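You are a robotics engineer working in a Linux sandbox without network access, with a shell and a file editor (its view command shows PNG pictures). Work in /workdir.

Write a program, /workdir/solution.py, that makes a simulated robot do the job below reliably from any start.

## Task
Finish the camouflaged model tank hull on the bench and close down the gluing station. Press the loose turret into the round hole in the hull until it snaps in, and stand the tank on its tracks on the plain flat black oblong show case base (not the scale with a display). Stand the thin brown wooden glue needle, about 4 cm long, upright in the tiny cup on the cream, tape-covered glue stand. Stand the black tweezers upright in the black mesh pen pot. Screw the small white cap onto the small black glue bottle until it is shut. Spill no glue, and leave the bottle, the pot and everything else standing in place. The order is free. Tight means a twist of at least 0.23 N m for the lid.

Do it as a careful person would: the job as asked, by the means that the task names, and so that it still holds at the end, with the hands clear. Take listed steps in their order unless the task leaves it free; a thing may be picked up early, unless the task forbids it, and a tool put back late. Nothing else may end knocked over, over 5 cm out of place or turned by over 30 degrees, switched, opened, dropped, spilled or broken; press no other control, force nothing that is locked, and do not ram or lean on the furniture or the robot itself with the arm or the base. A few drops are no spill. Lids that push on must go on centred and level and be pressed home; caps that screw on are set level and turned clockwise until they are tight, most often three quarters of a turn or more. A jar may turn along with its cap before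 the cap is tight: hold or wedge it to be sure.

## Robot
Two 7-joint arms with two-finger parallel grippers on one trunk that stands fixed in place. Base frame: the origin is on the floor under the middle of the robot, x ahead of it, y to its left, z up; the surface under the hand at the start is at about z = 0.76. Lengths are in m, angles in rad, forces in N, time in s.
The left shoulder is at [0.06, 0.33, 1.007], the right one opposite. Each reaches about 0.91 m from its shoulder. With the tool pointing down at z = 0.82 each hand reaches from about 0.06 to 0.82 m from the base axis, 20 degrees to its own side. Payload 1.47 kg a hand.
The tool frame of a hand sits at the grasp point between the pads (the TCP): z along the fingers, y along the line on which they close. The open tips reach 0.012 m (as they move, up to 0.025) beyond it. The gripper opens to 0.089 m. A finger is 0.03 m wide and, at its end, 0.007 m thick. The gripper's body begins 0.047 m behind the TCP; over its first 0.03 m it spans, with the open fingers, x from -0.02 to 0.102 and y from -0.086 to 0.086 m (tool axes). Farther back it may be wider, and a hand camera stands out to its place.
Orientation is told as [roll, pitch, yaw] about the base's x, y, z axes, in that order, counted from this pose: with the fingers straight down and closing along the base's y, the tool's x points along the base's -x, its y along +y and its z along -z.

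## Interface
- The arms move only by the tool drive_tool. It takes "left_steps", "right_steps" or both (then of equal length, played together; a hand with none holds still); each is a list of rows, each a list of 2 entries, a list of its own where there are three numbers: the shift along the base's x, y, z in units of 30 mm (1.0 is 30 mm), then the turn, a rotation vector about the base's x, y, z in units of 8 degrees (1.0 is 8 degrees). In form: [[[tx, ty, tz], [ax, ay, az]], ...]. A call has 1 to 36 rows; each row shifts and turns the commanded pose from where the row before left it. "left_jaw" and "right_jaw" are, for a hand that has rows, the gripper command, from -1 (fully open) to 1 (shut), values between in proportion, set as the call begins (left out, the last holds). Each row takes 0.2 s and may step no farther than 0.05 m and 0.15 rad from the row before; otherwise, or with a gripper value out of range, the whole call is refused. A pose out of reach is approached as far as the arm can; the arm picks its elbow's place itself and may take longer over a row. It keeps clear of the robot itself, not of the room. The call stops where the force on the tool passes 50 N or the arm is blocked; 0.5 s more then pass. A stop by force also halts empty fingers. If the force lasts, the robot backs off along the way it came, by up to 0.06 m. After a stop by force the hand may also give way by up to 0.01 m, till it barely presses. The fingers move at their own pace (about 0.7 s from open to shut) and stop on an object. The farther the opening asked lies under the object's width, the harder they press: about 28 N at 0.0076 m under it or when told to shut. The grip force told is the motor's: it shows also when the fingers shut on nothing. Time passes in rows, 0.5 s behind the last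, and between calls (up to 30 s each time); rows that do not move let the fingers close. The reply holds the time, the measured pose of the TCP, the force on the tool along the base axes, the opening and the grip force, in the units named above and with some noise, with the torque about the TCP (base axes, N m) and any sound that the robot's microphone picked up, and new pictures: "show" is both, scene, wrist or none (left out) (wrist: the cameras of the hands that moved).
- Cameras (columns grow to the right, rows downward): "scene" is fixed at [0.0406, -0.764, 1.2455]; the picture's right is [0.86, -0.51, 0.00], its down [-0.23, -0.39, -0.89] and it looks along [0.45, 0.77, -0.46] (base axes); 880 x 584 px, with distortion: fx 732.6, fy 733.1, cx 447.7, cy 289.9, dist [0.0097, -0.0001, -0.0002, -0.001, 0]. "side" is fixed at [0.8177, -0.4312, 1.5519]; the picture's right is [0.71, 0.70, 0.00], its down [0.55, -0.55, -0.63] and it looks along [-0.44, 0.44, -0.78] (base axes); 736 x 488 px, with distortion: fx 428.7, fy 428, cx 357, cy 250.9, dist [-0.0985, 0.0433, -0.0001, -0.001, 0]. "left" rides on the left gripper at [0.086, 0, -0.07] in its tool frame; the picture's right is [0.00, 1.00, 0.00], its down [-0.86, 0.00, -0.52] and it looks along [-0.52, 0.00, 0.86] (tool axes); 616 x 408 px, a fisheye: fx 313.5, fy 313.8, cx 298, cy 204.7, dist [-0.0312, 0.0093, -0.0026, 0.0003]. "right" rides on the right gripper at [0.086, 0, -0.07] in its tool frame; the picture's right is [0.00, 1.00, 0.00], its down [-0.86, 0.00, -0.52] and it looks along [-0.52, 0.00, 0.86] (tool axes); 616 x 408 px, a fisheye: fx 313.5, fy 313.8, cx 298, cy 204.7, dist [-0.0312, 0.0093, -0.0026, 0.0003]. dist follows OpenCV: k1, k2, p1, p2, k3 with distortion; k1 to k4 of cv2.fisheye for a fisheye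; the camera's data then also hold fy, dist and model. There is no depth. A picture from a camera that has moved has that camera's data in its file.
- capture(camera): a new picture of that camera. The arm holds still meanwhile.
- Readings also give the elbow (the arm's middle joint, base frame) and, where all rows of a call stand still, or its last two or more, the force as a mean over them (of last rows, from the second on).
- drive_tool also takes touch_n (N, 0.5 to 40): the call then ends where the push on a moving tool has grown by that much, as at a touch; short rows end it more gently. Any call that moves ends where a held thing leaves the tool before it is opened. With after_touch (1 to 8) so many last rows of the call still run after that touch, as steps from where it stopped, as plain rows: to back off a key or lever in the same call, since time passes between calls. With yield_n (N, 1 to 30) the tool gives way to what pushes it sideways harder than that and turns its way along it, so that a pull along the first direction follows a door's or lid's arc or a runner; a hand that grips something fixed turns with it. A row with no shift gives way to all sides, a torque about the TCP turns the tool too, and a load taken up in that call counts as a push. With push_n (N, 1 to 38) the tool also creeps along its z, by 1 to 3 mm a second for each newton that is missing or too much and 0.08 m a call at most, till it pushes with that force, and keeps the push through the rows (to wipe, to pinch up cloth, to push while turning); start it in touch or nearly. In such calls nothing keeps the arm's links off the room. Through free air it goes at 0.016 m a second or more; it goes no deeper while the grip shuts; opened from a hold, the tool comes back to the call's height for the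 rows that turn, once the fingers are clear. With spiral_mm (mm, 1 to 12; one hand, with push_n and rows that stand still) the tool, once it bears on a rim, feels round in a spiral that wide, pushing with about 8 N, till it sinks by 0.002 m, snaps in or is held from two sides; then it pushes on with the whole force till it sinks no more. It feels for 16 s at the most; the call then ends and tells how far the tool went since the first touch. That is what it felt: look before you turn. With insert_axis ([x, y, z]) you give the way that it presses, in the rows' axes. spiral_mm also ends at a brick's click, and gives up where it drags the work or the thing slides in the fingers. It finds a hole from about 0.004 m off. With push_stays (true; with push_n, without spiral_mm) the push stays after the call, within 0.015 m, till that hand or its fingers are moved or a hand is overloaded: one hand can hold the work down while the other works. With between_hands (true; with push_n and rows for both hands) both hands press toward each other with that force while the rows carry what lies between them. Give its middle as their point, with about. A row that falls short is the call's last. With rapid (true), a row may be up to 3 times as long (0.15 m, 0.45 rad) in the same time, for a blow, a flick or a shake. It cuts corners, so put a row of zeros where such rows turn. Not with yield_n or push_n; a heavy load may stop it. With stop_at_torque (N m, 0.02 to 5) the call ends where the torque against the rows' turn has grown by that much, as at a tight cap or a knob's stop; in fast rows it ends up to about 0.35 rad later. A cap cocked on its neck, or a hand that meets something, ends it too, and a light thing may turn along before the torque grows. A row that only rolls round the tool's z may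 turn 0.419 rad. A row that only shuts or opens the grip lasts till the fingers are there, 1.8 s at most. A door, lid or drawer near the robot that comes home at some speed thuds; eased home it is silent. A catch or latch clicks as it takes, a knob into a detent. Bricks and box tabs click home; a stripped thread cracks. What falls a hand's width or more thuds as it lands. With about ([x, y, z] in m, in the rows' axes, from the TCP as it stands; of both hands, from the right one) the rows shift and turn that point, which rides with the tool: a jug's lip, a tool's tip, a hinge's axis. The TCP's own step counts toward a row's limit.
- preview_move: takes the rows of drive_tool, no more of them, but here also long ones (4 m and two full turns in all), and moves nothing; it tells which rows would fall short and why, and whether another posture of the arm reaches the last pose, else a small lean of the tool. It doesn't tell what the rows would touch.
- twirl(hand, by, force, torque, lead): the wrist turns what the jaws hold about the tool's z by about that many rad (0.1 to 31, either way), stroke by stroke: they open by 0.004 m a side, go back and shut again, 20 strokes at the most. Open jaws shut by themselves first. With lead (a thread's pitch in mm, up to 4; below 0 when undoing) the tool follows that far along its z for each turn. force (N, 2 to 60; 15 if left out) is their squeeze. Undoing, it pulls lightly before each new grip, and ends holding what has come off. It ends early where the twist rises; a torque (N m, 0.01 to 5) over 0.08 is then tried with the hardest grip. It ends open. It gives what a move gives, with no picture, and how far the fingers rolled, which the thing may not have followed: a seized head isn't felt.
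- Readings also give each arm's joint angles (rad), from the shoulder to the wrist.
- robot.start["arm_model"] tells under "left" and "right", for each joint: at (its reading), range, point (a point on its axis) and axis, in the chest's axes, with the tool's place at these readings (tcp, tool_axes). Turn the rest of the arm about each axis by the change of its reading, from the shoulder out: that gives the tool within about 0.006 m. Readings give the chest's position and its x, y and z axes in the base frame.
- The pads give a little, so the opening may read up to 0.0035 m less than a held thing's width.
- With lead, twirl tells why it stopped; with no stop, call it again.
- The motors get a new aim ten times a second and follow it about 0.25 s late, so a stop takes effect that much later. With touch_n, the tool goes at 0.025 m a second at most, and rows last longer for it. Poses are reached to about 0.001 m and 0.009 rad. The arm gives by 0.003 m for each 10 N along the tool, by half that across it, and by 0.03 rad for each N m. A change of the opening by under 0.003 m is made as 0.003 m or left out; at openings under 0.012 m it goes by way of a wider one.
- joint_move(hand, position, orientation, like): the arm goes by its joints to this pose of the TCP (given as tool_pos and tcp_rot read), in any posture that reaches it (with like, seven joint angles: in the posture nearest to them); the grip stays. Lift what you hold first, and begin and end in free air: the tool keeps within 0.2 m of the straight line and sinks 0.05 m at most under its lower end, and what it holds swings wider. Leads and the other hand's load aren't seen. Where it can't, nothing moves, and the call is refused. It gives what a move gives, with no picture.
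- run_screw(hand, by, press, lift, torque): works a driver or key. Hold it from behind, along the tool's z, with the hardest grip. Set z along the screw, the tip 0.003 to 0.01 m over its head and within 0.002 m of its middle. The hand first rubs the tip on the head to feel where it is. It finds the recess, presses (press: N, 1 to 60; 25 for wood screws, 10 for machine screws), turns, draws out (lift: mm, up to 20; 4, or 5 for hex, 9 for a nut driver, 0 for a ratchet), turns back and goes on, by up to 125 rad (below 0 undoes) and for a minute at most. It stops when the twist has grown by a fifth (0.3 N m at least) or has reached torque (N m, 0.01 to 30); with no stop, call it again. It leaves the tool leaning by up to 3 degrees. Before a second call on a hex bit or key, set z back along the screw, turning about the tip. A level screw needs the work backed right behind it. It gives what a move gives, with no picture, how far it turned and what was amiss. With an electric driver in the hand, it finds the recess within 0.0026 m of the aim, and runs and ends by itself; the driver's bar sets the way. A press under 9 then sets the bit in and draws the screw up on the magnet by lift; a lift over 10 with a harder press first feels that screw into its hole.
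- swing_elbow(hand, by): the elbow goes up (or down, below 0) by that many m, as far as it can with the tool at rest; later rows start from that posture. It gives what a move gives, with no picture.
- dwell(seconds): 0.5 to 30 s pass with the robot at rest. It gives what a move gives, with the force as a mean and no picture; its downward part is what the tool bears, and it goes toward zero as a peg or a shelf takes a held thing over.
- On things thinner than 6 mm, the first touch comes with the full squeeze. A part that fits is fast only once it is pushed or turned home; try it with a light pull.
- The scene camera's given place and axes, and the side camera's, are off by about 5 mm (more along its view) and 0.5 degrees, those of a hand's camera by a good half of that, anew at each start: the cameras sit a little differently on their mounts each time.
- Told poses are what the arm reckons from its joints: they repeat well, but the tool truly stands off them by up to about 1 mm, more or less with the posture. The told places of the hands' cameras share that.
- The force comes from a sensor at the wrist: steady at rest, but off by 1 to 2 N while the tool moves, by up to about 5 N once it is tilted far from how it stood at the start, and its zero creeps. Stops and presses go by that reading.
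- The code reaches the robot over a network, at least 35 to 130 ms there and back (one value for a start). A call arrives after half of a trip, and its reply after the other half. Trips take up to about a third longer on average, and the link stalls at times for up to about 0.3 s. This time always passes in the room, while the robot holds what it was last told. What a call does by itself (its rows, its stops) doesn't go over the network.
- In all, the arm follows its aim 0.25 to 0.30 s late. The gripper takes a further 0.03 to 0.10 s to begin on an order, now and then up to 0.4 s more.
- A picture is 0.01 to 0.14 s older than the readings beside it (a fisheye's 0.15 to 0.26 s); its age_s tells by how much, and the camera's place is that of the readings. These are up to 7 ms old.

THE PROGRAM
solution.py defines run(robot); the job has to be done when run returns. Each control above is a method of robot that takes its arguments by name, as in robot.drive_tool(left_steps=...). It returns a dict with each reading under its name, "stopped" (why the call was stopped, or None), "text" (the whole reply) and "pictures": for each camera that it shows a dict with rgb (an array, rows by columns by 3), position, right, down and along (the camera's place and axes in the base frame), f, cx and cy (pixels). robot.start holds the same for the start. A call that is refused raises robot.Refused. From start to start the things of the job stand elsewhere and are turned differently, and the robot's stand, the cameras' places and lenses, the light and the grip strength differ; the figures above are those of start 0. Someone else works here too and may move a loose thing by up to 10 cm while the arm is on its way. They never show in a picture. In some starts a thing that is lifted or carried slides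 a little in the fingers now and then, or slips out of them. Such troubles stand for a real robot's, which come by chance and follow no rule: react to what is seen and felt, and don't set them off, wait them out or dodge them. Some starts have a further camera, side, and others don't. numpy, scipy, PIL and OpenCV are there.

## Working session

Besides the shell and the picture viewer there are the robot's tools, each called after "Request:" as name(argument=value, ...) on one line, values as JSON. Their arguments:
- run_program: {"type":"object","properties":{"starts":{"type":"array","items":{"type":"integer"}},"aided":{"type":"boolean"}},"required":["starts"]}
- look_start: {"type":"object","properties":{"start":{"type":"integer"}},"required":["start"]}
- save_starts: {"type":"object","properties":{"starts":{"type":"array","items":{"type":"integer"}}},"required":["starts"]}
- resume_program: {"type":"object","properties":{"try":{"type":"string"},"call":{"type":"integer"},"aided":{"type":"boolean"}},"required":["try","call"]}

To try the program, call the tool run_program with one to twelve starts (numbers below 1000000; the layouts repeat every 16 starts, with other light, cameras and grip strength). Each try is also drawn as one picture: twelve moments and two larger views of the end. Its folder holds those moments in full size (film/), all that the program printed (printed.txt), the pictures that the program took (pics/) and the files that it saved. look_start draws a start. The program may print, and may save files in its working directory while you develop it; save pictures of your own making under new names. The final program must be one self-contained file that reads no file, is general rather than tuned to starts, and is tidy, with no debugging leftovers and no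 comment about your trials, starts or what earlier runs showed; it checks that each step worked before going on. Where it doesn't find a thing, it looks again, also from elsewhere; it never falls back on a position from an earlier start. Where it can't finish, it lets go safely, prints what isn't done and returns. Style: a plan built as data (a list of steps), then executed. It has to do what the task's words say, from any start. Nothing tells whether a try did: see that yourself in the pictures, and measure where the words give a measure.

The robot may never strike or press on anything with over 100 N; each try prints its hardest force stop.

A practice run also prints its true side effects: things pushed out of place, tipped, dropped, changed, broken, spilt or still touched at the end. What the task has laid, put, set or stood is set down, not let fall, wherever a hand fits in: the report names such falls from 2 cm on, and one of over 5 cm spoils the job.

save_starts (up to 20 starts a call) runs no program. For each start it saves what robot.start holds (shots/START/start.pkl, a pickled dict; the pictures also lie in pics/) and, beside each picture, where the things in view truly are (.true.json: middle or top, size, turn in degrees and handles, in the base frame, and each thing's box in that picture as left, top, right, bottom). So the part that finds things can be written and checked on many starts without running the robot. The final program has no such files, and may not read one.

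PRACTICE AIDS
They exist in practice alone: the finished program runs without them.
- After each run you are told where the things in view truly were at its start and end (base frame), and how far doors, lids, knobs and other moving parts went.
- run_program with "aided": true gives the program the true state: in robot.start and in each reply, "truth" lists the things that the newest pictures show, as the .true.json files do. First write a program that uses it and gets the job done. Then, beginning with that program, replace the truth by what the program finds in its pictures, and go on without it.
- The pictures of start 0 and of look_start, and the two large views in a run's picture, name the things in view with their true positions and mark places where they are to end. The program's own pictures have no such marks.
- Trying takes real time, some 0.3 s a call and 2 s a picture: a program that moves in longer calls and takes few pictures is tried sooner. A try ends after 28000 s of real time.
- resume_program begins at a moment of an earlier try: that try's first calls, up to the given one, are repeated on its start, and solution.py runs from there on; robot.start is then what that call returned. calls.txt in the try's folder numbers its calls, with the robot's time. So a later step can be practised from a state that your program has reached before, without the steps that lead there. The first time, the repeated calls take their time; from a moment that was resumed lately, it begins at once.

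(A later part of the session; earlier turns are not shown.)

```bash
cd /workdir; cat src/f_job.py
```

```text
# ------------------------------------------------------------------------- taking and carrying

CAP_WIDTH, TURRET_WIDTH, HULL_WIDTH = 0.0172, 0.035, 0.05
PEG_PLAY, PEG_LENGTH = 0.0012, 0.0048       # of the turret in its hole
TIGHT = 0.29                                # N m; the cap needs 0.23
TIP = 0.0252                                # from the TCP to the ends of the nearly shut fingers


@dataclass
class Grip:
    """How a thing is taken.  The lowest corner of the fingertips goes to the point (along, up) of the thing."""
    along: float
    up: float
    slants: list                            # (heading from the thing's direction, tilt, cost)
    gap: float
    width: float                            # the opening when it is held
    bite: float = None                      # if the fingers feel for the bench: how far they press on after that
    pitch: float = 0.0                      # by how much the thing is tipped toward the heading before it is put down
    slack: float = 0.0                      # by how much along may be changed, either way
    groping: float = math.inf


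def spare(along, width, bite, headings=(0, math.pi), up=0.0, slack=0.0):
    """A grip that feels its way down, whatever lies under the thing or beside it."""
    slants = [(heading, tilt * DEG, 4) for heading in headings for tilt in (25, -25, 38, -38)]
    return Grip(along, up, slants, width + 0.008, width, bite, slack=slack, groping=5)


def tipping(along, width, headings, pitch=90 * DEG):
    """A grip from the side, by which the thing can be tipped over; that is worth a long way round."""
    return Grip(along, 0.002, [(heading, 66 * DEG, -15) for heading in headings], width + 0.012, width, pitch=pitch)


UPRIGHT = [(0, 0, 0), (math.pi, 0, 0)]
BY_THE_TAIL = [(0, tilt * DEG, 0) for tilt in (50, 38, 25, 12, 0)] + [(math.pi, -tilt * DEG, 0) for tilt in (25, 12, 0)]
FROM_BEHIND = [(0, 63 * DEG, 0), (0, 57 * DEG, 2.5), (0, 49 * DEG, 5)]
BY_THE_TURRET = Grip(0, DECK + 0.0005, UPRIGHT, 0.046, TURRET_WIDTH)
BY_THE_HULL = Grip(0, 0.003, UPRIGHT + [(heading, tilt * DEG, 3) for heading in (0, math.pi) for tilt in (25, -25)],
                   0.072, HULL_WIDTH, -0.005, groping=1)

# For each form, the grip by which the thing is taken for its job.
GRIPS = {
    "cap": [Grip(0, 0.004, [(heading, 0, 0) for heading in circle(12)], 0.033, CAP_WIDTH)],
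    "turret": [Grip(0, 0.005, UPRIGHT, 0.042, TURRET_WIDTH)],
    "tank": [BY_THE_TURRET],
    "fallen tank": [BY_THE_HULL],           # it may lie askew, and the fingers would prise its turret off
    "tweezers": [Grip(-0.056, 0, BY_THE_TAIL, 0.02, 0.0028, -0.0005)],
    "flat tweezers": [Grip(-0.056, 0, BY_THE_TAIL, 0.02, 0.0082, 0.001)],
    "needle": [Grip(0.0008, 0, FROM_BEHIND, 0.0125, 0.0035, 0.003, slack=0.0033)],
}

# And those by which it is laid out afresh if that won't do.
TURRET_SPARES = [spare(-0.004, TURRET_WIDTH, -0.004, up=-0.004), spare(0.055, 0.003, -0.002, up=-0.004)]
SPARE_GRIPS = {
    "cap": [spare(0, CAP_WIDTH, -0.003, circle(12))],
    "lying cap": [tipping(-0.005, CAP_WIDTH, [0]), spare(0, CAP_WIDTH, -0.002)],
    "upturned cap": [tipping(0, CAP_WIDTH, circle(12)), spare(0, CAP_WIDTH, -0.003, circle(12))],
    "turret": TURRET_SPARES,
    "turret on the hull": TURRET_SPARES,
    "upturned turret": [tipping(-0.002, TURRET_WIDTH, [math.pi], 108 * DEG), *TURRET_SPARES],
    "tank": [BY_THE_HULL],
    "fallen tank": [BY_THE_HULL],
    "tweezers": [spare(along, 0.0028, -0.0005) for along in (-0.035, -0.01, 0.015)],
    "flat tweezers": [spare(along, 0.0082, 0.001) for along in (-0.035, -0.015, 0.005)],
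    "needle": [spare(0, 0.0035, 0.002, slack=0.0033)],
}


class Hold:
    """A thing in a hand, which took it by the grip at the pose."""

    def __init__(self, name, thing, grip, pose):
        across = tool_axes(pose)[:, 1]
        self.thing = replace(thing, place=thing.place + across * (across @ (pose[:3] - thing.point(grip.along))))
        self.name, self.grip, self.pose = name, grip, pose
        self.balls = np.c_[self.in_tool(self.thing.spread(BALLS[name][:, :3])), BALLS[name][:, 3]]

    def in_tool(self, points):
        return (points - self.pose[:3]) @ tool_axes(self.pose)

    def standing(self, point, angle):
        """The pose in which the thing's foot is at the point, turned to the angle."""
        return Thing(point, angle).like(self.thing, self.pose)

    def on_end(self, along, up, point, heading, lean=0.0):
        """The pose in which the thing stands on its point (along, up), its top leaning back from the heading."""
        side = np.sign(math.cos(self.pose[3] - self.thing.angle))
        tilt = self.pose[4] - side * math.pi / 2 + lean
        return pose_for(point, heading, tilt, self.in_tool(self.thing.point(along, up)))

    def laid(self, point, angle):
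        """The pose in which the thing, turned to the angle and tipped by the grip's pitch, comes down at the point."""
        heading = self.standing(point, angle)[3]
        pose = pose_for(point, heading, self.pose[4] - self.grip.pitch, self.in_tool(self.thing.place))
        balls = carried(self.balls, pose[:3], tool_axes(pose))
        return moved(pose, UP * (point[2] - min(balls[:, 2] - balls[:, 3])))

    def left_at(self, pose):
        """The thing as it will lie on the bench if it is let go at the pose."""
        foot = pose[:3] + tool_axes(pose) @ self.in_tool(self.thing.place)
        angle = pose[3] if self.grip.pitch else pose[3] + self.thing.angle - self.pose[3]
        return Thing(level(foot, BENCH), angle, self.thing.form)


def pinching(point, heading, tilt):
    """The pose that brings the lowest corner of the fingertips to the point."""
    return pose_for(point, heading, tilt, (-0.0148 * np.sign(tilt), 0, TIP))


def grip_ways(grips, thing, hands):
    ways = []
    for grip in grips.get(thing.form, []):
        for turned, tilt, cost in grip.slants:
            pose = pinching(thing.point(grip.along, grip.up), thing.angle + turned, tilt)
            poses = [overhead(thing.place, pose[3]), moved(pose, UP * 0.035), pose]
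            ways += [Way(hand, poses, grip.gap, cost, grip, grip.groping) for hand in hands]
    return ways


def clear_of_chips(view, thing, way):
    """The way, shifted within its grip's slack to where the view shows the fewest specks under the fingertips."""
    shifts = np.linspace(-1, 1, 15) * way.grip.slack
    spots = thing.spot + (way.grip.along + shifts) * np.exp(1j * thing.angle)
    under = strip(*np.mgrid[-2.5:3:0.5, 3.5:14:0.5].reshape(2, -1), 0.5)
    specks = np.nansum(np.maximum(view.sample(STREAK, under, spots, np.array([thing.angle]), BENCH) - 0.04, 0), 1)
    shift = shifts[(specks + 20 * abs(shifts)).argmin()] * compass(thing.angle)
    return replace(way, poses=[moved(pose, shift) for pose in way.poses])


def take(bench, name, way):
    """From the way's first pose, go down to the thing, which may lie on top of something, and shut the fingers."""
    hand, grip, (_, above, pose) = way.hand, way.grip, way.poses
    bench.forms[name] = FORMS.get(name, [name])
    hand.set_gap(way.gap)
    hand.go(above)
    hand.touch(pose if grip.bite is None else moved(pose, -UP * 0.004), 2.5)
    higher = max(hand.place[2] - pose[2] - 0.0015, 0)
    if higher > 0.027:
        raise Setback(f"the hand met something on its way down to the {name}")
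    if grip.bite:
        hand.line(moved(hand.pose, -UP * grip.bite))
    hand.set_gap(0)
    if not 0.5 < hand.gap / grip.width < 1.5:
        raise Setback(f"the fingers shut to {hand.gap:.4f} m, which is not the {name}")
    thing = bench.things.pop(name)
    hand.hold = Hold(name, replace(thing, place=thing.point(0, higher)), grip, hand.pose)


def fetch(bench, name, grips, placings, target=None):
    """Take the thing by a grip that suits one of the placings, and return the hand.

    That hand first looks at their target with the heading of the placing, so that its camera's errors cancel.
    """
    def sequel(route):
        hand, pose, grip = route.way.hand, route.way.poses[-1], route.way.grip
        hold, room = Hold(name, bench.things[name], grip, pose), bench.room(name)
        ways = feasible(bench.room(name, target), cleared(room, placings(hand, hold), grip.width, hold.balls))
        routes = hand.direct_routes(room, ways, pose, route.trail[-1], grip.width, hold.balls)
        return min(routes or hand.joint_routes(room, ways), key=lambda other: other.cost, default=None)

    def sequel_cost(route):
        best = sequel(route)
        return best.cost + 15 * best.by_joints if best else math.inf

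    hands = bench.hands
    if target:
        routes = bench.plan(grip_ways(grips, bench.things[name], hands), name, then=sequel_cost)
        hands = [bench.inspect(target, sequel(routes[0]).way)]
    way = bench.approach(name, lambda thing: grip_ways(grips, thing, hands), then=sequel_cost)
    take(bench, name, clear_of_chips(bench.close_view, bench.things[name], way))
    return way.hand


def handy_places(bench, name):
    """Bare places near the thing at which it would be easy to take, with what speaks against each."""
    thing, room, bare = bench.things[name], bench.room(name), bareness(bench.views)
    grips = {thing.form: (GRIPS.get(thing.form) or SPARE_GRIPS[thing.form])[:1]}
    points = np.mgrid[0.2:0.7:0.01, -0.5:0.5:0.01, :1].reshape(3, -1).T + UP * BENCH
    free = np.minimum(bare(points), room.clearance(np.pad(points, ((0, 0), (0, 1)))[:, None]))
    costs = 10 * norm(points - thing.place) + penalty(free, 0.025, 0.06)
    places = []
    for _ in range(6):
        point, cost = points[costs.argmin()], costs.min()
        costs[norm(points - point) < 0.06] = np.inf
        for there in (Thing(point, thing.angle + turned, thing.form) for turned in circle(8)):
            cramped = penalty(min(bare(there.spread(BALLS[name][:, :3])) - BALLS[name][:, 3]), 0.002, 0.02)
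            routes = [route for hand in bench.hands if np.isfinite(cost + cramped)
                      for route in hand.joint_routes(room, feasible(room, grip_ways(grips, there, [hand])))]
            if routes:
                places.append((cost + cramped + min(route.cost for route in routes), there))
    return sorted(places, key=lambda place: place[0])[:16]


def lay_out(bench, name):
    """Move a thing that is hard to take as it lies to a handy place, tipping it over if it has to be."""
    def placings(hand, hold):
        poses = [(hold.laid(there.place, there.angle), cost) for cost, there in places
                 if hold.grip.pitch or not there.close_to(hold.thing)]
        return [Way(hand, [moved(pose, UP * 0.03), pose], hold.grip.gap, cost) for pose, cost in poses]

    places = handy_places(bench, name)
    hand = fetch(bench, name, SPARE_GRIPS, placings)
    way = bench.reach(placings(hand, hand.hold))
    if not hand.touch(moved(way.poses[1], -UP * 0.015), 2):
        raise Setback(f"there was nothing under the {name}")
    bench.things[name] = hand.hold.left_at(hand.pose)
    release(hand, way.gap)


def carry(bench, name, target, placings):
    """Take the thing to the first pose of one of the placings at the target, and return that way."""
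    def at_target(hand, hold):
        return placings(hand, hold, bench.things[target])

    bench.where(target)
    for _ in range(3):
        bench.park(bench.inspect(name))
        thing, untaken = bench.things[name], bench.untaken.pop(name, None)
        if thing.form in GRIPS and not (untaken and thing.close_to(untaken)):
            break
        lay_out(bench, name)
    try:
        hand = fetch(bench, name, GRIPS, at_target, target)
    except Setback:
        bench.untaken[name] = bench.things[name]
        raise
    bench.forms[target] = FORMS.get(target, [target])
    return bench.reach(at_target(hand, hand.hold), target)


def release(hand, gap):
    hand.hold = None
    hand.set_gap(gap)
    hand.go(moved(hand.pose, UP * 0.05))
    hand.set_gap(WIDE_OPEN)


def peck(hand, pose, play, depth):
    """Feel for a hole whose rim the load would meet at the pose: first on the rim, then where it is likeliest to be.

    The pecks are light and the load is lifted between them, so that what has the hole isn't dragged.
    """
    def sinks(spot, rim):
        if not hand.touch(moved(pose, spot - UP * (depth + 0.008)), step=0.001):
            raise Setback(f"there was nothing under the {hand.hold.name}")
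        return hand.place[2] < rim - 0.7 * depth

    spots = np.mgrid[-4:4.1:0.25, -4:4.1:0.25, :1].reshape(3, -1).T * play
    chance, near = np.exp(-norm(spots) / play), norm(spots[:, None] - spots) < play
    aside, heights = tool_axes(pose)[:, 1] * 5 * play, []
    hand.go(raised(moved(pose, aside), hand.place[2]))
    if sinks(aside, pose[2]):
        return
    for _ in range(40):
        heights.append(hand.place[2])
        chance[norm((pose[:3] + spots - hand.place)[:, :2]) < play] *= 0.2
        rim, spot = np.median(heights), spots[(near @ chance).argmax()]
        above = moved(pose, spot + UP * (rim + 0.003 - pose[2]))
        hand.line(raised(hand.pose, above[2]), above)
        unloaded = hand.read("wrist_force")[2]
        hand.line(moved(above, -UP * 0.005), step=0.0025)
        if hand.read("wrist_force")[2] < unloaded + 1 and sinks(spot, rim):
            return
    raise Setback(f"the {hand.hold.name} would not go in")


# ------------------------------------------------------------------------------------- the steps

def set_cap(bench):
    """Set the cap on the bottle's neck and turn it onto the thread."""
    stroke = 195 * DEG

    def placings(hand, hold, bottle):
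        poses = [hold.standing(bottle.point(0, BOTTLE_TOP), angle) for angle in circle(12)]
        return [Way(hand, [moved(pose, UP * 0.02), pose, pose - [0, 0, 0.01, stroke, 0]], hold.grip.width)
                for pose in poses]

    way = carry(bench, "cap", "bottle", placings)
    hand = way.hand
    peck(hand, way.poses[1], 0.001, 0.01)
    hand.press([[0, 0, 0, 0, 0, -stroke / 24]] * 24, 18)
    release(hand, 0.033)
    return Thing(level(hand.place, BENCH))


def twist(hand, axis):
    """The clockwise moment on the hand about the upright line through the point."""
    return -hand.read("moment")[2] - np.cross(hand.place - axis, hand.read("wrist_force"))[2]


def wrench(hand, first, axis, stroke):
    """Turn the cap in strokes from the first pose; tells whether the hand on the bottle came to feel it tight."""
    for _ in range(12):
        hand.go(first)
        slack = twist(hand.other, axis)
        hand.set_gap(0)
        if abs(hand.gap - CAP_WIDTH) > 0.002:
            return False
        for _ in range(6):
            hand.drive([[0, 0, 0, 0, 0, -stroke / 24]] * 4, about=(axis - hand.place).tolist())
            if twist(hand.other, axis) - slack > TIGHT:
                return True
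        hand.set_gap(0.028)
    return False


def tighten_cap(bench):
    """One hand holds the bottle low down while the other turns the cap, stroke by stroke, till it is tight."""
    name, stroke = "capped bottle", 0.7

    def nip(bottle, up, heading, tilt):
        return pinching(bottle.point(0, up) + compass(heading) * 0.004 * np.sign(tilt), heading, tilt)

    def holdings(bottle):
        poses = [nip(bottle, 0.018, heading, tilt * DEG) for heading in circle(24) for tilt in (65, 58)]
        return [Way(hand, [overhead(bottle.place, pose[3], 0.22), moved(pose, UP * 0.07), pose], 0.04)
                for hand in bench.hands for pose in poses]

    def turnings(bottle, hands):
        ways = []
        for heading in circle(24):
            for tilt in np.array([-45, -35, -28, 42, 52, 62]) * DEG:
                first, last = (nip(bottle, 0.058, heading + side * stroke / 2, tilt) for side in (1, -1))
                back = moved(first, -tool_axes(first)[:, 2] * 0.05)
                ways += [Way(hand, [back, first, last], 0.028) for hand in hands]
        return ways

    def partner_cost(route):
        costs, balls = partners[route.way.hand.other]
        holder = route.way.hand.balls(route.trail[-1], 0.027)
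        return (costs + crowding(balls, holder).max(-1)).min() if len(costs) else math.inf

    partners = {}
    for hand in bench.hands:
        routes = hand.joint_routes(bench.room(), feasible(bench.room(name), turnings(bench.where(name), [hand])))
        partners[hand] = (np.array([route.cost for route in routes]),
                          np.array([hand.balls(route.trail[::4], 0.028) for route in routes]))
    way = bench.approach(name, holdings, then=partner_cost)
    holder, hand, bottle = way.hand, way.hand.other, bench.things[name]
    holder.set_gap(way.gap)
    holder.go(way.poses[1], moved(way.poses[2], UP * 0.025))
    if holder.touch(way.poses[2], 4) and holder.place[2] > way.poses[2][2] + 0.003:
        raise Setback("the hand met something on its way down to the bottle")
    holder.set_gap(0)
    if abs(holder.gap - 0.0265) > 0.003:
        raise Setback("the hand did not get hold of the bottle")
    hand.set_gap(0.028)
    back, first, _ = bench.reach(turnings(bottle, [hand]), name).poses
    tight = wrench(hand, first, bottle.point(0, 0.068), stroke)
    hand.set_gap(0.028)
    hand.go(first, back)
    bench.park(hand)
    if not tight:
        raise Setback("the cap did not get tight")
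    release(holder, 0.04)
    return bottle


def set_turret(bench):
    """Set the turret's peg into the hole, with the gun forward if the arm can."""
    def placings(hand, hold, hull):
        poses = [hold.standing(hull.point(0, DECK), hull.angle + turned) for turned in (0, math.pi)]
        return [Way(hand, [moved(pose, UP * 0.016), moved(pose, UP * 0.005)], hold.grip.width, cost)
                for pose, cost in zip(poses, (0, 3))]

    way = carry(bench, "turret", "hull", placings)
    peck(way.hand, moved(way.poses[1], -UP * 0.005), PEG_PLAY, PEG_LENGTH)
    release(way.hand, 0.046)
    return bench.things["hull"]


def press_turret(bench):
    """Press on the turret with the shut fingers, then lift it a little: if it has snapped in, the hull comes too."""
    way = bench.approach("tank", lambda tank: grip_ways({tank.form: [BY_THE_TURRET]}, tank, bench.hands))
    hand, tank, (_, above, pose) = way.hand, bench.things["tank"], way.poses
    for _ in range(3):
        hand.go(above)
        hand.set_gap(0)
        if not hand.touch(pose):
            raise Setback("there was no turret under the fingers")
        hand.press(np.zeros((12, 6)), 34)
        hand.go(above)
        unloaded = hand.lift()
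        take(bench, "tank", way)
        bench.things["tank"], bench.forms["tank"], seat = tank, ["tank"], hand.pose
        hand.go(moved(seat, UP * 0.01))
        if unloaded - hand.lift() > 0.65:
            hand.touch(moved(seat, -UP * 0.002))
            release(hand, 0.046)
            return tank
        peck(hand, moved(pose, UP * PEG_LENGTH), PEG_PLAY, PEG_LENGTH)
        release(hand, 0.046)
    raise Setback("the turret did not snap in")


def stand_tank(bench):
    """Set the tank down in the middle of the show case base."""
    def placings(hand, hold, case):
        poses = [hold.standing(case.point(0, CASE_TOP), case.angle + turned) for turned in (0, math.pi)]
        return [Way(hand, [moved(pose, UP * 0.016), pose], hold.grip.width) for pose in poses]

    way = carry(bench, "tank", "case", placings)
    hand, pose = way.hand, way.poses[1]
    if not hand.touch(moved(pose, -UP * 0.015)):
        raise Setback("the tank did not come to stand on the base")
    release(hand, hand.hold.grip.gap)
    return bench.things["case"]


def stand_tweezers(bench):
    """Lower the tweezers, tips first, to the floor of the pot, and let them lean on its rim."""
    def placings(hand, hold, pot):
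        ways = []
        for heading in circle(12):
            for lean in (12 * DEG, -12 * DEG):
                toward = -compass(heading) * np.sign(lean)
                tips = pot.point(0, POT_TOP + 0.02), pot.point(0, POT_FLOOR) + 0.011 * toward
                ways.append(Way(hand, [hold.on_end(0.07, 0.0045, tip, heading, lean) for tip in tips], 0.02))
        return ways

    way = carry(bench, "tweezers", "pot", placings)
    hand, (above, pose) = way.hand, way.poses
    hand.go(pose + (above - pose) * 0.9, step=0.01)
    if not hand.touch(moved(pose, -UP * 0.01), 2) or hand.place[2] > pose[2] + 0.012:
        raise Setback("the tweezers did not come to the floor of the pot")
    release(hand, 0.02)
    return bench.things["pot"]


def stand_needle(bench):
    """Lower the needle, pin first, till it is just off the cup's floor, leaning a little toward the near rim."""
    def placings(hand, hold, cup):
        ways = []
        for heading in circle(24):
            for lean in (9 * DEG, -9 * DEG):
                toward = -compass(heading) * np.sign(lean)
                tips = cup.point(0, CUP_DEPTH + 0.015), cup.point(0, CUP_DEPTH), cup.point(0, 0.002) + 0.001 * toward
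                poses = [hold.on_end(0.0288, 0.001, tip, heading, lean) for tip in tips]
                ways.append(Way(hand, poses, 0.0135, 3 + 3 * toward[0]))
        return ways

    way = carry(bench, "needle", "cup", placings)
    way.hand.go(*way.poses[1:], step=0.008)
    release(way.hand, 0.0135)
    return bench.things["cup"]


@dataclass
class Step:
    """A step works on its target and returns where the result, which takes the target's place, has to show."""
    name: str
    do: callable
    target: str
    result: str
    needs: str = None                       # the step that has to be done first


PLAN = [
    Step("set the cap on the bottle", set_cap, "bottle", "capped bottle"),
    Step("screw the cap tight", tighten_cap, "capped bottle", "capped bottle", needs="set the cap on the bottle"),
    Step("stand the tweezers in the pen pot", stand_tweezers, "pot", "filled pot"),
    Step("stand the needle in the glue cup", stand_needle, "cup", "filled cup"),
    Step("set the turret into the hull", set_turret, "hull", "tank"),
    Step("press the turret home", press_turret, "tank", "tank", needs="set the turret into the hull"),
    Step("stand the tank on the show case base", stand_tank, "case", "tank on its base", needs="press the turret home"),
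]


def work(bench, step):
    """Do the step and check its result.

    A thing that slips on the way may still have come to where it belongs; only with the turret, that doesn't show.
    """
    try:
        expected = step.do(bench)
    except Slip as slip:
        if step.result == "tank":
            raise
        print(f"setback, {step.name}: {slip}")
        bench.stand_clear()
        expected = bench.things[step.target]
    bench.confirm(step.target, step.result, expected)


def attempt(bench, step, done):
    """Try the step once, note in done how things stand, and take the hands away; tells whether to try again at once."""
    bench.tried.clear()
    again = False
    try:
        work(bench, step)
        done.add(step.name)
        print(f"done: {step.name}")
    except Missing as missing:
        print(f"setback, {step.name}: {missing}")
        for earlier in PLAN:
            if earlier.result in missing.args:
                done.discard(earlier.name)
                bench.things.pop(earlier.result, None)
    except Setback as setback:
        print(f"setback, {step.name}: {setback}")
        bench.mishaps += bench.tried
        again = True
    try:
        bench.stand_clear()
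    except Setback as setback:
        print(f"setback on standing clear: {setback}")
    return again


def run(robot):
    bench, done = Bench(robot), set()
    try:
        bench.search("curing box", "bottle", "pot", "case", "hull", "cup", "turret", "cap", "tweezers", "needle")
    except Setback as setback:
        print(f"setback on looking round: {setback}")
    for step in PLAN * 3:
        if step.name not in done and (not step.needs or step.needs in done):
            for _ in range(3):
                if not attempt(bench, step, done):
                    break
    for step in PLAN:
        if step.name not in done:
            print(f"not done: {step.name}")
```

```bash
cd /workdir; cat src/e_bench.py; cat src/d_things.py
```

```text
# ------------------------------------------------------------------------------------- the bench

LOOK_TILT = 31 * DEG                        # the hand's camera then looks straight down
SURVEY = [(0.31, 0.31), (0.49, 0.46), (0.6, 0.31), (0.58, 0.1), (0.31, 0.1)]    # mirrored for the right hand
UNKNOWN = 0.93                              # what hasn't been looked at counts as filled up to here
BEYOND = [(oblong(1.2, 0.4) + [0.5, y], UNKNOWN) for y in (-0.72, 0.72)] + [(oblong(0.3, 1.8) + [1.0, 0], UNKNOWN)]


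def overhead(point, heading, height=0.17):
    """The pose in which the hand's camera looks straight down at the point."""
    return pose_for(point + UP * height, heading, LOOK_TILT, EYE)


class Bench:
    """The two hands, and what they have seen on the bench."""

    def __init__(self, robot):
        readings = dict(robot.start)
        self.hands = [Hand(robot, side, readings) for side in ("left", "right")]
        self.hands[0].other, self.hands[1].other = self.hands[::-1]
        self.mounts = {}
        self.views = []                         # of the last survey
        self.close_view = None                  # of the last close look
        self.things = {}
        self.forms = {name: [name] for name in BLOCKS}      # in which each thing is looked for
        self.vain_spots = {name: [] for name in BLOCKS}     # where a close look didn't show it
        self.untaken = {}                       # things as they lay when a hand failed to take them
        self.tried = []                         # the last poses of the ways taken in this attempt
        self.mishaps = []                       # those of attempts that went wrong

    def room(self, *without):
        if not self.views:
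            return Room([(oblong(1.0, 1.8, 0.15), UNKNOWN)])
        return Room(BEYOND + [(thing.spread(outline), thing.place[2] + height)
                              for name, thing in self.things.items() if name not in without
                              for outline, height in BLOCKS[name]])

    def plan(self, ways, *touching, then=None):
        """Routes to the ways, the best first; ways on which something went wrong count as worse."""
        def troubles(pose):
            return sum(norm(pose[:3] - other[:3]) < 0.02 and abs(tool_axes(pose) - tool_axes(other)).max() < 0.07
                       for other in self.mishaps)

        ways = [replace(way, cost=way.cost + 2 * troubles(way.poses[-1])) for way in ways]
        return plan_routes(self.room(), self.room(*touching), ways, then)

    def reach(self, ways, *touching, then=None):
        """Bring a hand to the first pose of the best of the ways, and return that way."""
        for route in self.plan(ways, *touching, then=then)[:20]:
            self.tried.append(route.way.poses[-1])
            if route.way.hand.travel(self.room(), route):
                return route.way
            self.tried.pop()
        raise OutOfReach("the arm has no free way")

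    def park(self, hand):
        """Take the hand aside, with its elbow outward, and open it."""
        def elbow_inward(route):
            return 25 * max(0.39 - abs(hand.chain.forward(route.trail[-1])[2][1]), 0)

        if norm(hand.place - hand.rest) > 0.1:
            self.reach([Way(hand, [pose_for(hand.rest, heading, LOOK_TILT)], hand.gap) for heading in circle(8)],
                       then=elbow_inward)
        if hand.gap < WIDE_OPEN - 0.003:
            hand.set_gap(WIDE_OPEN)

    def hover(self, hands, point, height, like=None):
        """Bring one of the hands to where its camera looks straight down on the point, and return that hand.

        If a way is given as like, its hand and its heading are preferred.
        """
        def unlike(hand, heading):
            return 20 * (hand is not like.hand) + 4 * abs(wrap(heading - like.poses[0][3])) if like else 0

        return self.reach([Way(hand, [overhead(point, heading, height)], WIDE_OPEN, unlike(hand, heading))
                           for hand in hands for heading in circle(8)]).hand

    def close_look(self, hand, name):
        self.close_view = View(hand.picture(), self.mounts[hand])
        return located(self.forms[name], self.close_view, self.things[name])

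    def survey(self, shift):
        """Take views that cover the whole bench."""
        views = []
        for hand in self.hands:
            self.park(hand.other)
            points = np.multiply(SURVEY, [1, np.sign(hand.rest[1])]) + shift
            pictures = [self.hover([hand], level(point, BENCH), 0.32).picture() for point in points]
            if hand not in self.mounts:
                self.mounts[hand] = Mount(pictures)
            views += [View(picture, self.mounts[hand]) for picture in pictures]
        self.park(self.hands[-1])
        self.views = views

    def spot(self, name):
        thing = found(self.forms[name], self.views, self.room(name), self.vain_spots[name])
        if thing:
            self.things[name] = thing
        return thing

    def search(self, *names):
        """Look over the whole bench for the things, and again from other places for those that don't show."""
        for shift in (0.0, 0.045, -0.045):
            self.survey(shift)
            names = [name for name in names if not self.spot(name)]
            if not names:
                return
        raise Missing(*names)

    def where(self, name):
        if name not in self.things:
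            self.search(name)
        return self.things[name]

    def inspect(self, name, like=None):
        """Take a close look at the thing, wherever it has got to, and return the hand that did."""
        for _ in range(5):
            thing = self.where(name)
            with suppress(OutOfReach):
                hand = self.hover(self.hands, thing.place, 0.17, like)
                seen = self.close_look(hand, name)
                if seen:
                    self.things[name] = seen
                    return hand
                self.mishaps.append(self.tried[-1])
            self.vain_spots[name].append(thing.spot)
            self.search(name)
        raise Missing(name)

    def approach(self, name, ways_to, then=None):
        """Bring a hand to the first pose of a way to the thing, and fit the way to what it sees from there."""
        for _ in range(4):
            thing = self.where(name)
            way = self.reach(ways_to(thing), name, then=then)
            seen = self.close_look(way.hand, name)
            if seen and seen.close_to(thing):
                self.things[name] = seen
                return replace(way, poses=[seen.like(thing, pose) for pose in way.poses])
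            self.mishaps.append(self.tried[-1])
            self.park(way.hand)
            self.park(self.inspect(name))
        raise Setback(f"the {name} does not show where the hand would take it")

    def confirm(self, former, name, expected):
        """Check by sight, from other sides if need be, that the former thing has become the named one."""
        del self.things[former]
        self.things[name] = replace(expected, form=name)
        for _ in range(3):
            hand = self.hover(self.hands, expected.place, 0.15 + max(height for _, height in BLOCKS[name]))
            seen = self.close_look(hand, name)
            if seen and norm(seen.place - expected.place) < 0.02:
                return
            self.mishaps.append(self.tried[-1])
            self.park(hand)
        self.things[former] = replace(self.things.pop(name), form=former)
        raise Setback(f"no {name} is to be seen")

    def stand_clear(self):
        """Put down what is held where it was taken, let go, and take both hands away."""
        for hand in sorted(self.hands, key=lambda hand: -hand.place[2]):
            if hand.hold and hand.gap > hand.hold.grip.width / 2:
                try:
                    self.put_back(hand)
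                except Setback as setback:
                    print(f"could not put the {hand.hold.name} back: {setback}")
            hand.hold = None
            if hand.place[2] < AIRY and hand.gap < WIDE_OPEN - 0.003:
                hand.set_gap(min(hand.gap + 0.01, WIDE_OPEN))
                hand.go(moved(hand.pose, UP * 0.07))
            self.park(hand)

    def put_back(self, hand):
        pose = hand.hold.pose
        self.reach([Way(hand, [moved(pose, UP * 0.07), moved(pose, UP * 0.008)], hand.gap)])
        hand.touch(moved(pose, -UP * 0.004), 2.5)
        self.things[hand.hold.name] = hand.hold.thing

# ------------------------------------------------------------------------------------ the things

@dataclass
class Thing:
    """Where a thing is: the foot of its axis, the direction in which it points, and which of its looks it has."""
    place: np.ndarray
    angle: float = 0.0
    form: str = None

    spot = property(lambda self: complex(*self.place[:2]))

    def point(self, along, up=0.0):
        return self.place + along * compass(self.angle) + up * UP

    def spread(self, points):
        """Points given in the thing's own axes, in the base frame."""
        n = points.shape[-1]
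        return points @ turn(2, self.angle)[:n, :n].T + self.place[:n]

    def close_to(self, other):
        return (self.form == other.form and norm(self.place - other.place) < 0.008
                and abs(wrap(self.angle - other.angle)) < 0.15)

    def like(self, other, pose):
        """The pose that stands to this thing as the given one does to the other."""
        swing = wrap(self.angle - other.angle)
        return np.r_[self.place + turn(2, swing) @ (pose[:3] - other.place), pose[3] + swing, pose[4]]


BOTTLE_TOP, CUP_DEPTH, POT_TOP, POT_FLOOR, DECK, CASE_TOP = 0.073, 0.019, 0.098, 0.004, 0.022, 0.012
STAND = (disc(0.042), 0.006)                # about the cup that it bears

# Outlines and heights of the room that each thing takes up.
BLOCKS = {
    "cap": [(disc(0.009), 0.016)],
    "bottle": [(disc(0.014), BOTTLE_TOP)],
    "capped bottle": [(disc(0.014), 0.079)],
    "turret": [(oblong(0.046, 0.034, -0.026), 0.018), (oblong(0.08, 0.004, 0), 0.018)],
    "hull": [(oblong(0.104, 0.05, -0.0555), DECK)],
    "tank": [(oblong(0.111, 0.05), DECK), (oblong(0.052, 0.034), 0.034), (oblong(0.08, 0.004, 0), 0.034)],
    "case": [(oblong(0.16, 0.075), CASE_TOP)],
    "tank on its base": [(oblong(0.16, 0.075), CASE_TOP + 0.034)],
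    "tweezers": [],
    "pot": [(disc(0.041), POT_TOP)],
    "filled pot": [(disc(0.052), 0.147)],
    "needle": [],
    "cup": [STAND, (disc(0.007), CUP_DEPTH)],
    "filled cup": [STAND, (disc(0.018), 0.037)],
    "curing box": [(oblong(0.19, 0.19, -0.15) + [0, 0.065], 0.111), (oblong(0.04, 0.09, 0.04) + [0, 0.065], 0.055)],
}

# Balls (x, y, z, radius; in the thing's own axes) round the things that are carried.
BALLS = {
    "cap": np.array([(0, 0, 0.009, 0.01)]),
    "turret": np.array([(x, 0, 0.011, 0.011) for x in (-0.014, 0, 0.012)]
                       + [(x, 0, 0.012, 0.005) for x in (0.04, 0.06, 0.075)]),
    "tank": np.array([(x, y, 0.011, 0.012) for x in (-0.045, -0.015, 0.015, 0.042) for y in (-0.015, 0.015)]),
    "tweezers": np.array([(x, 0, 0.0045, 0.005) for x in np.linspace(-0.066, 0.066, 9)]),
    "needle": np.array([(x, 0, 0.002, 0.002) for x in (-0.004, 0.011, 0.027)]),
}
```

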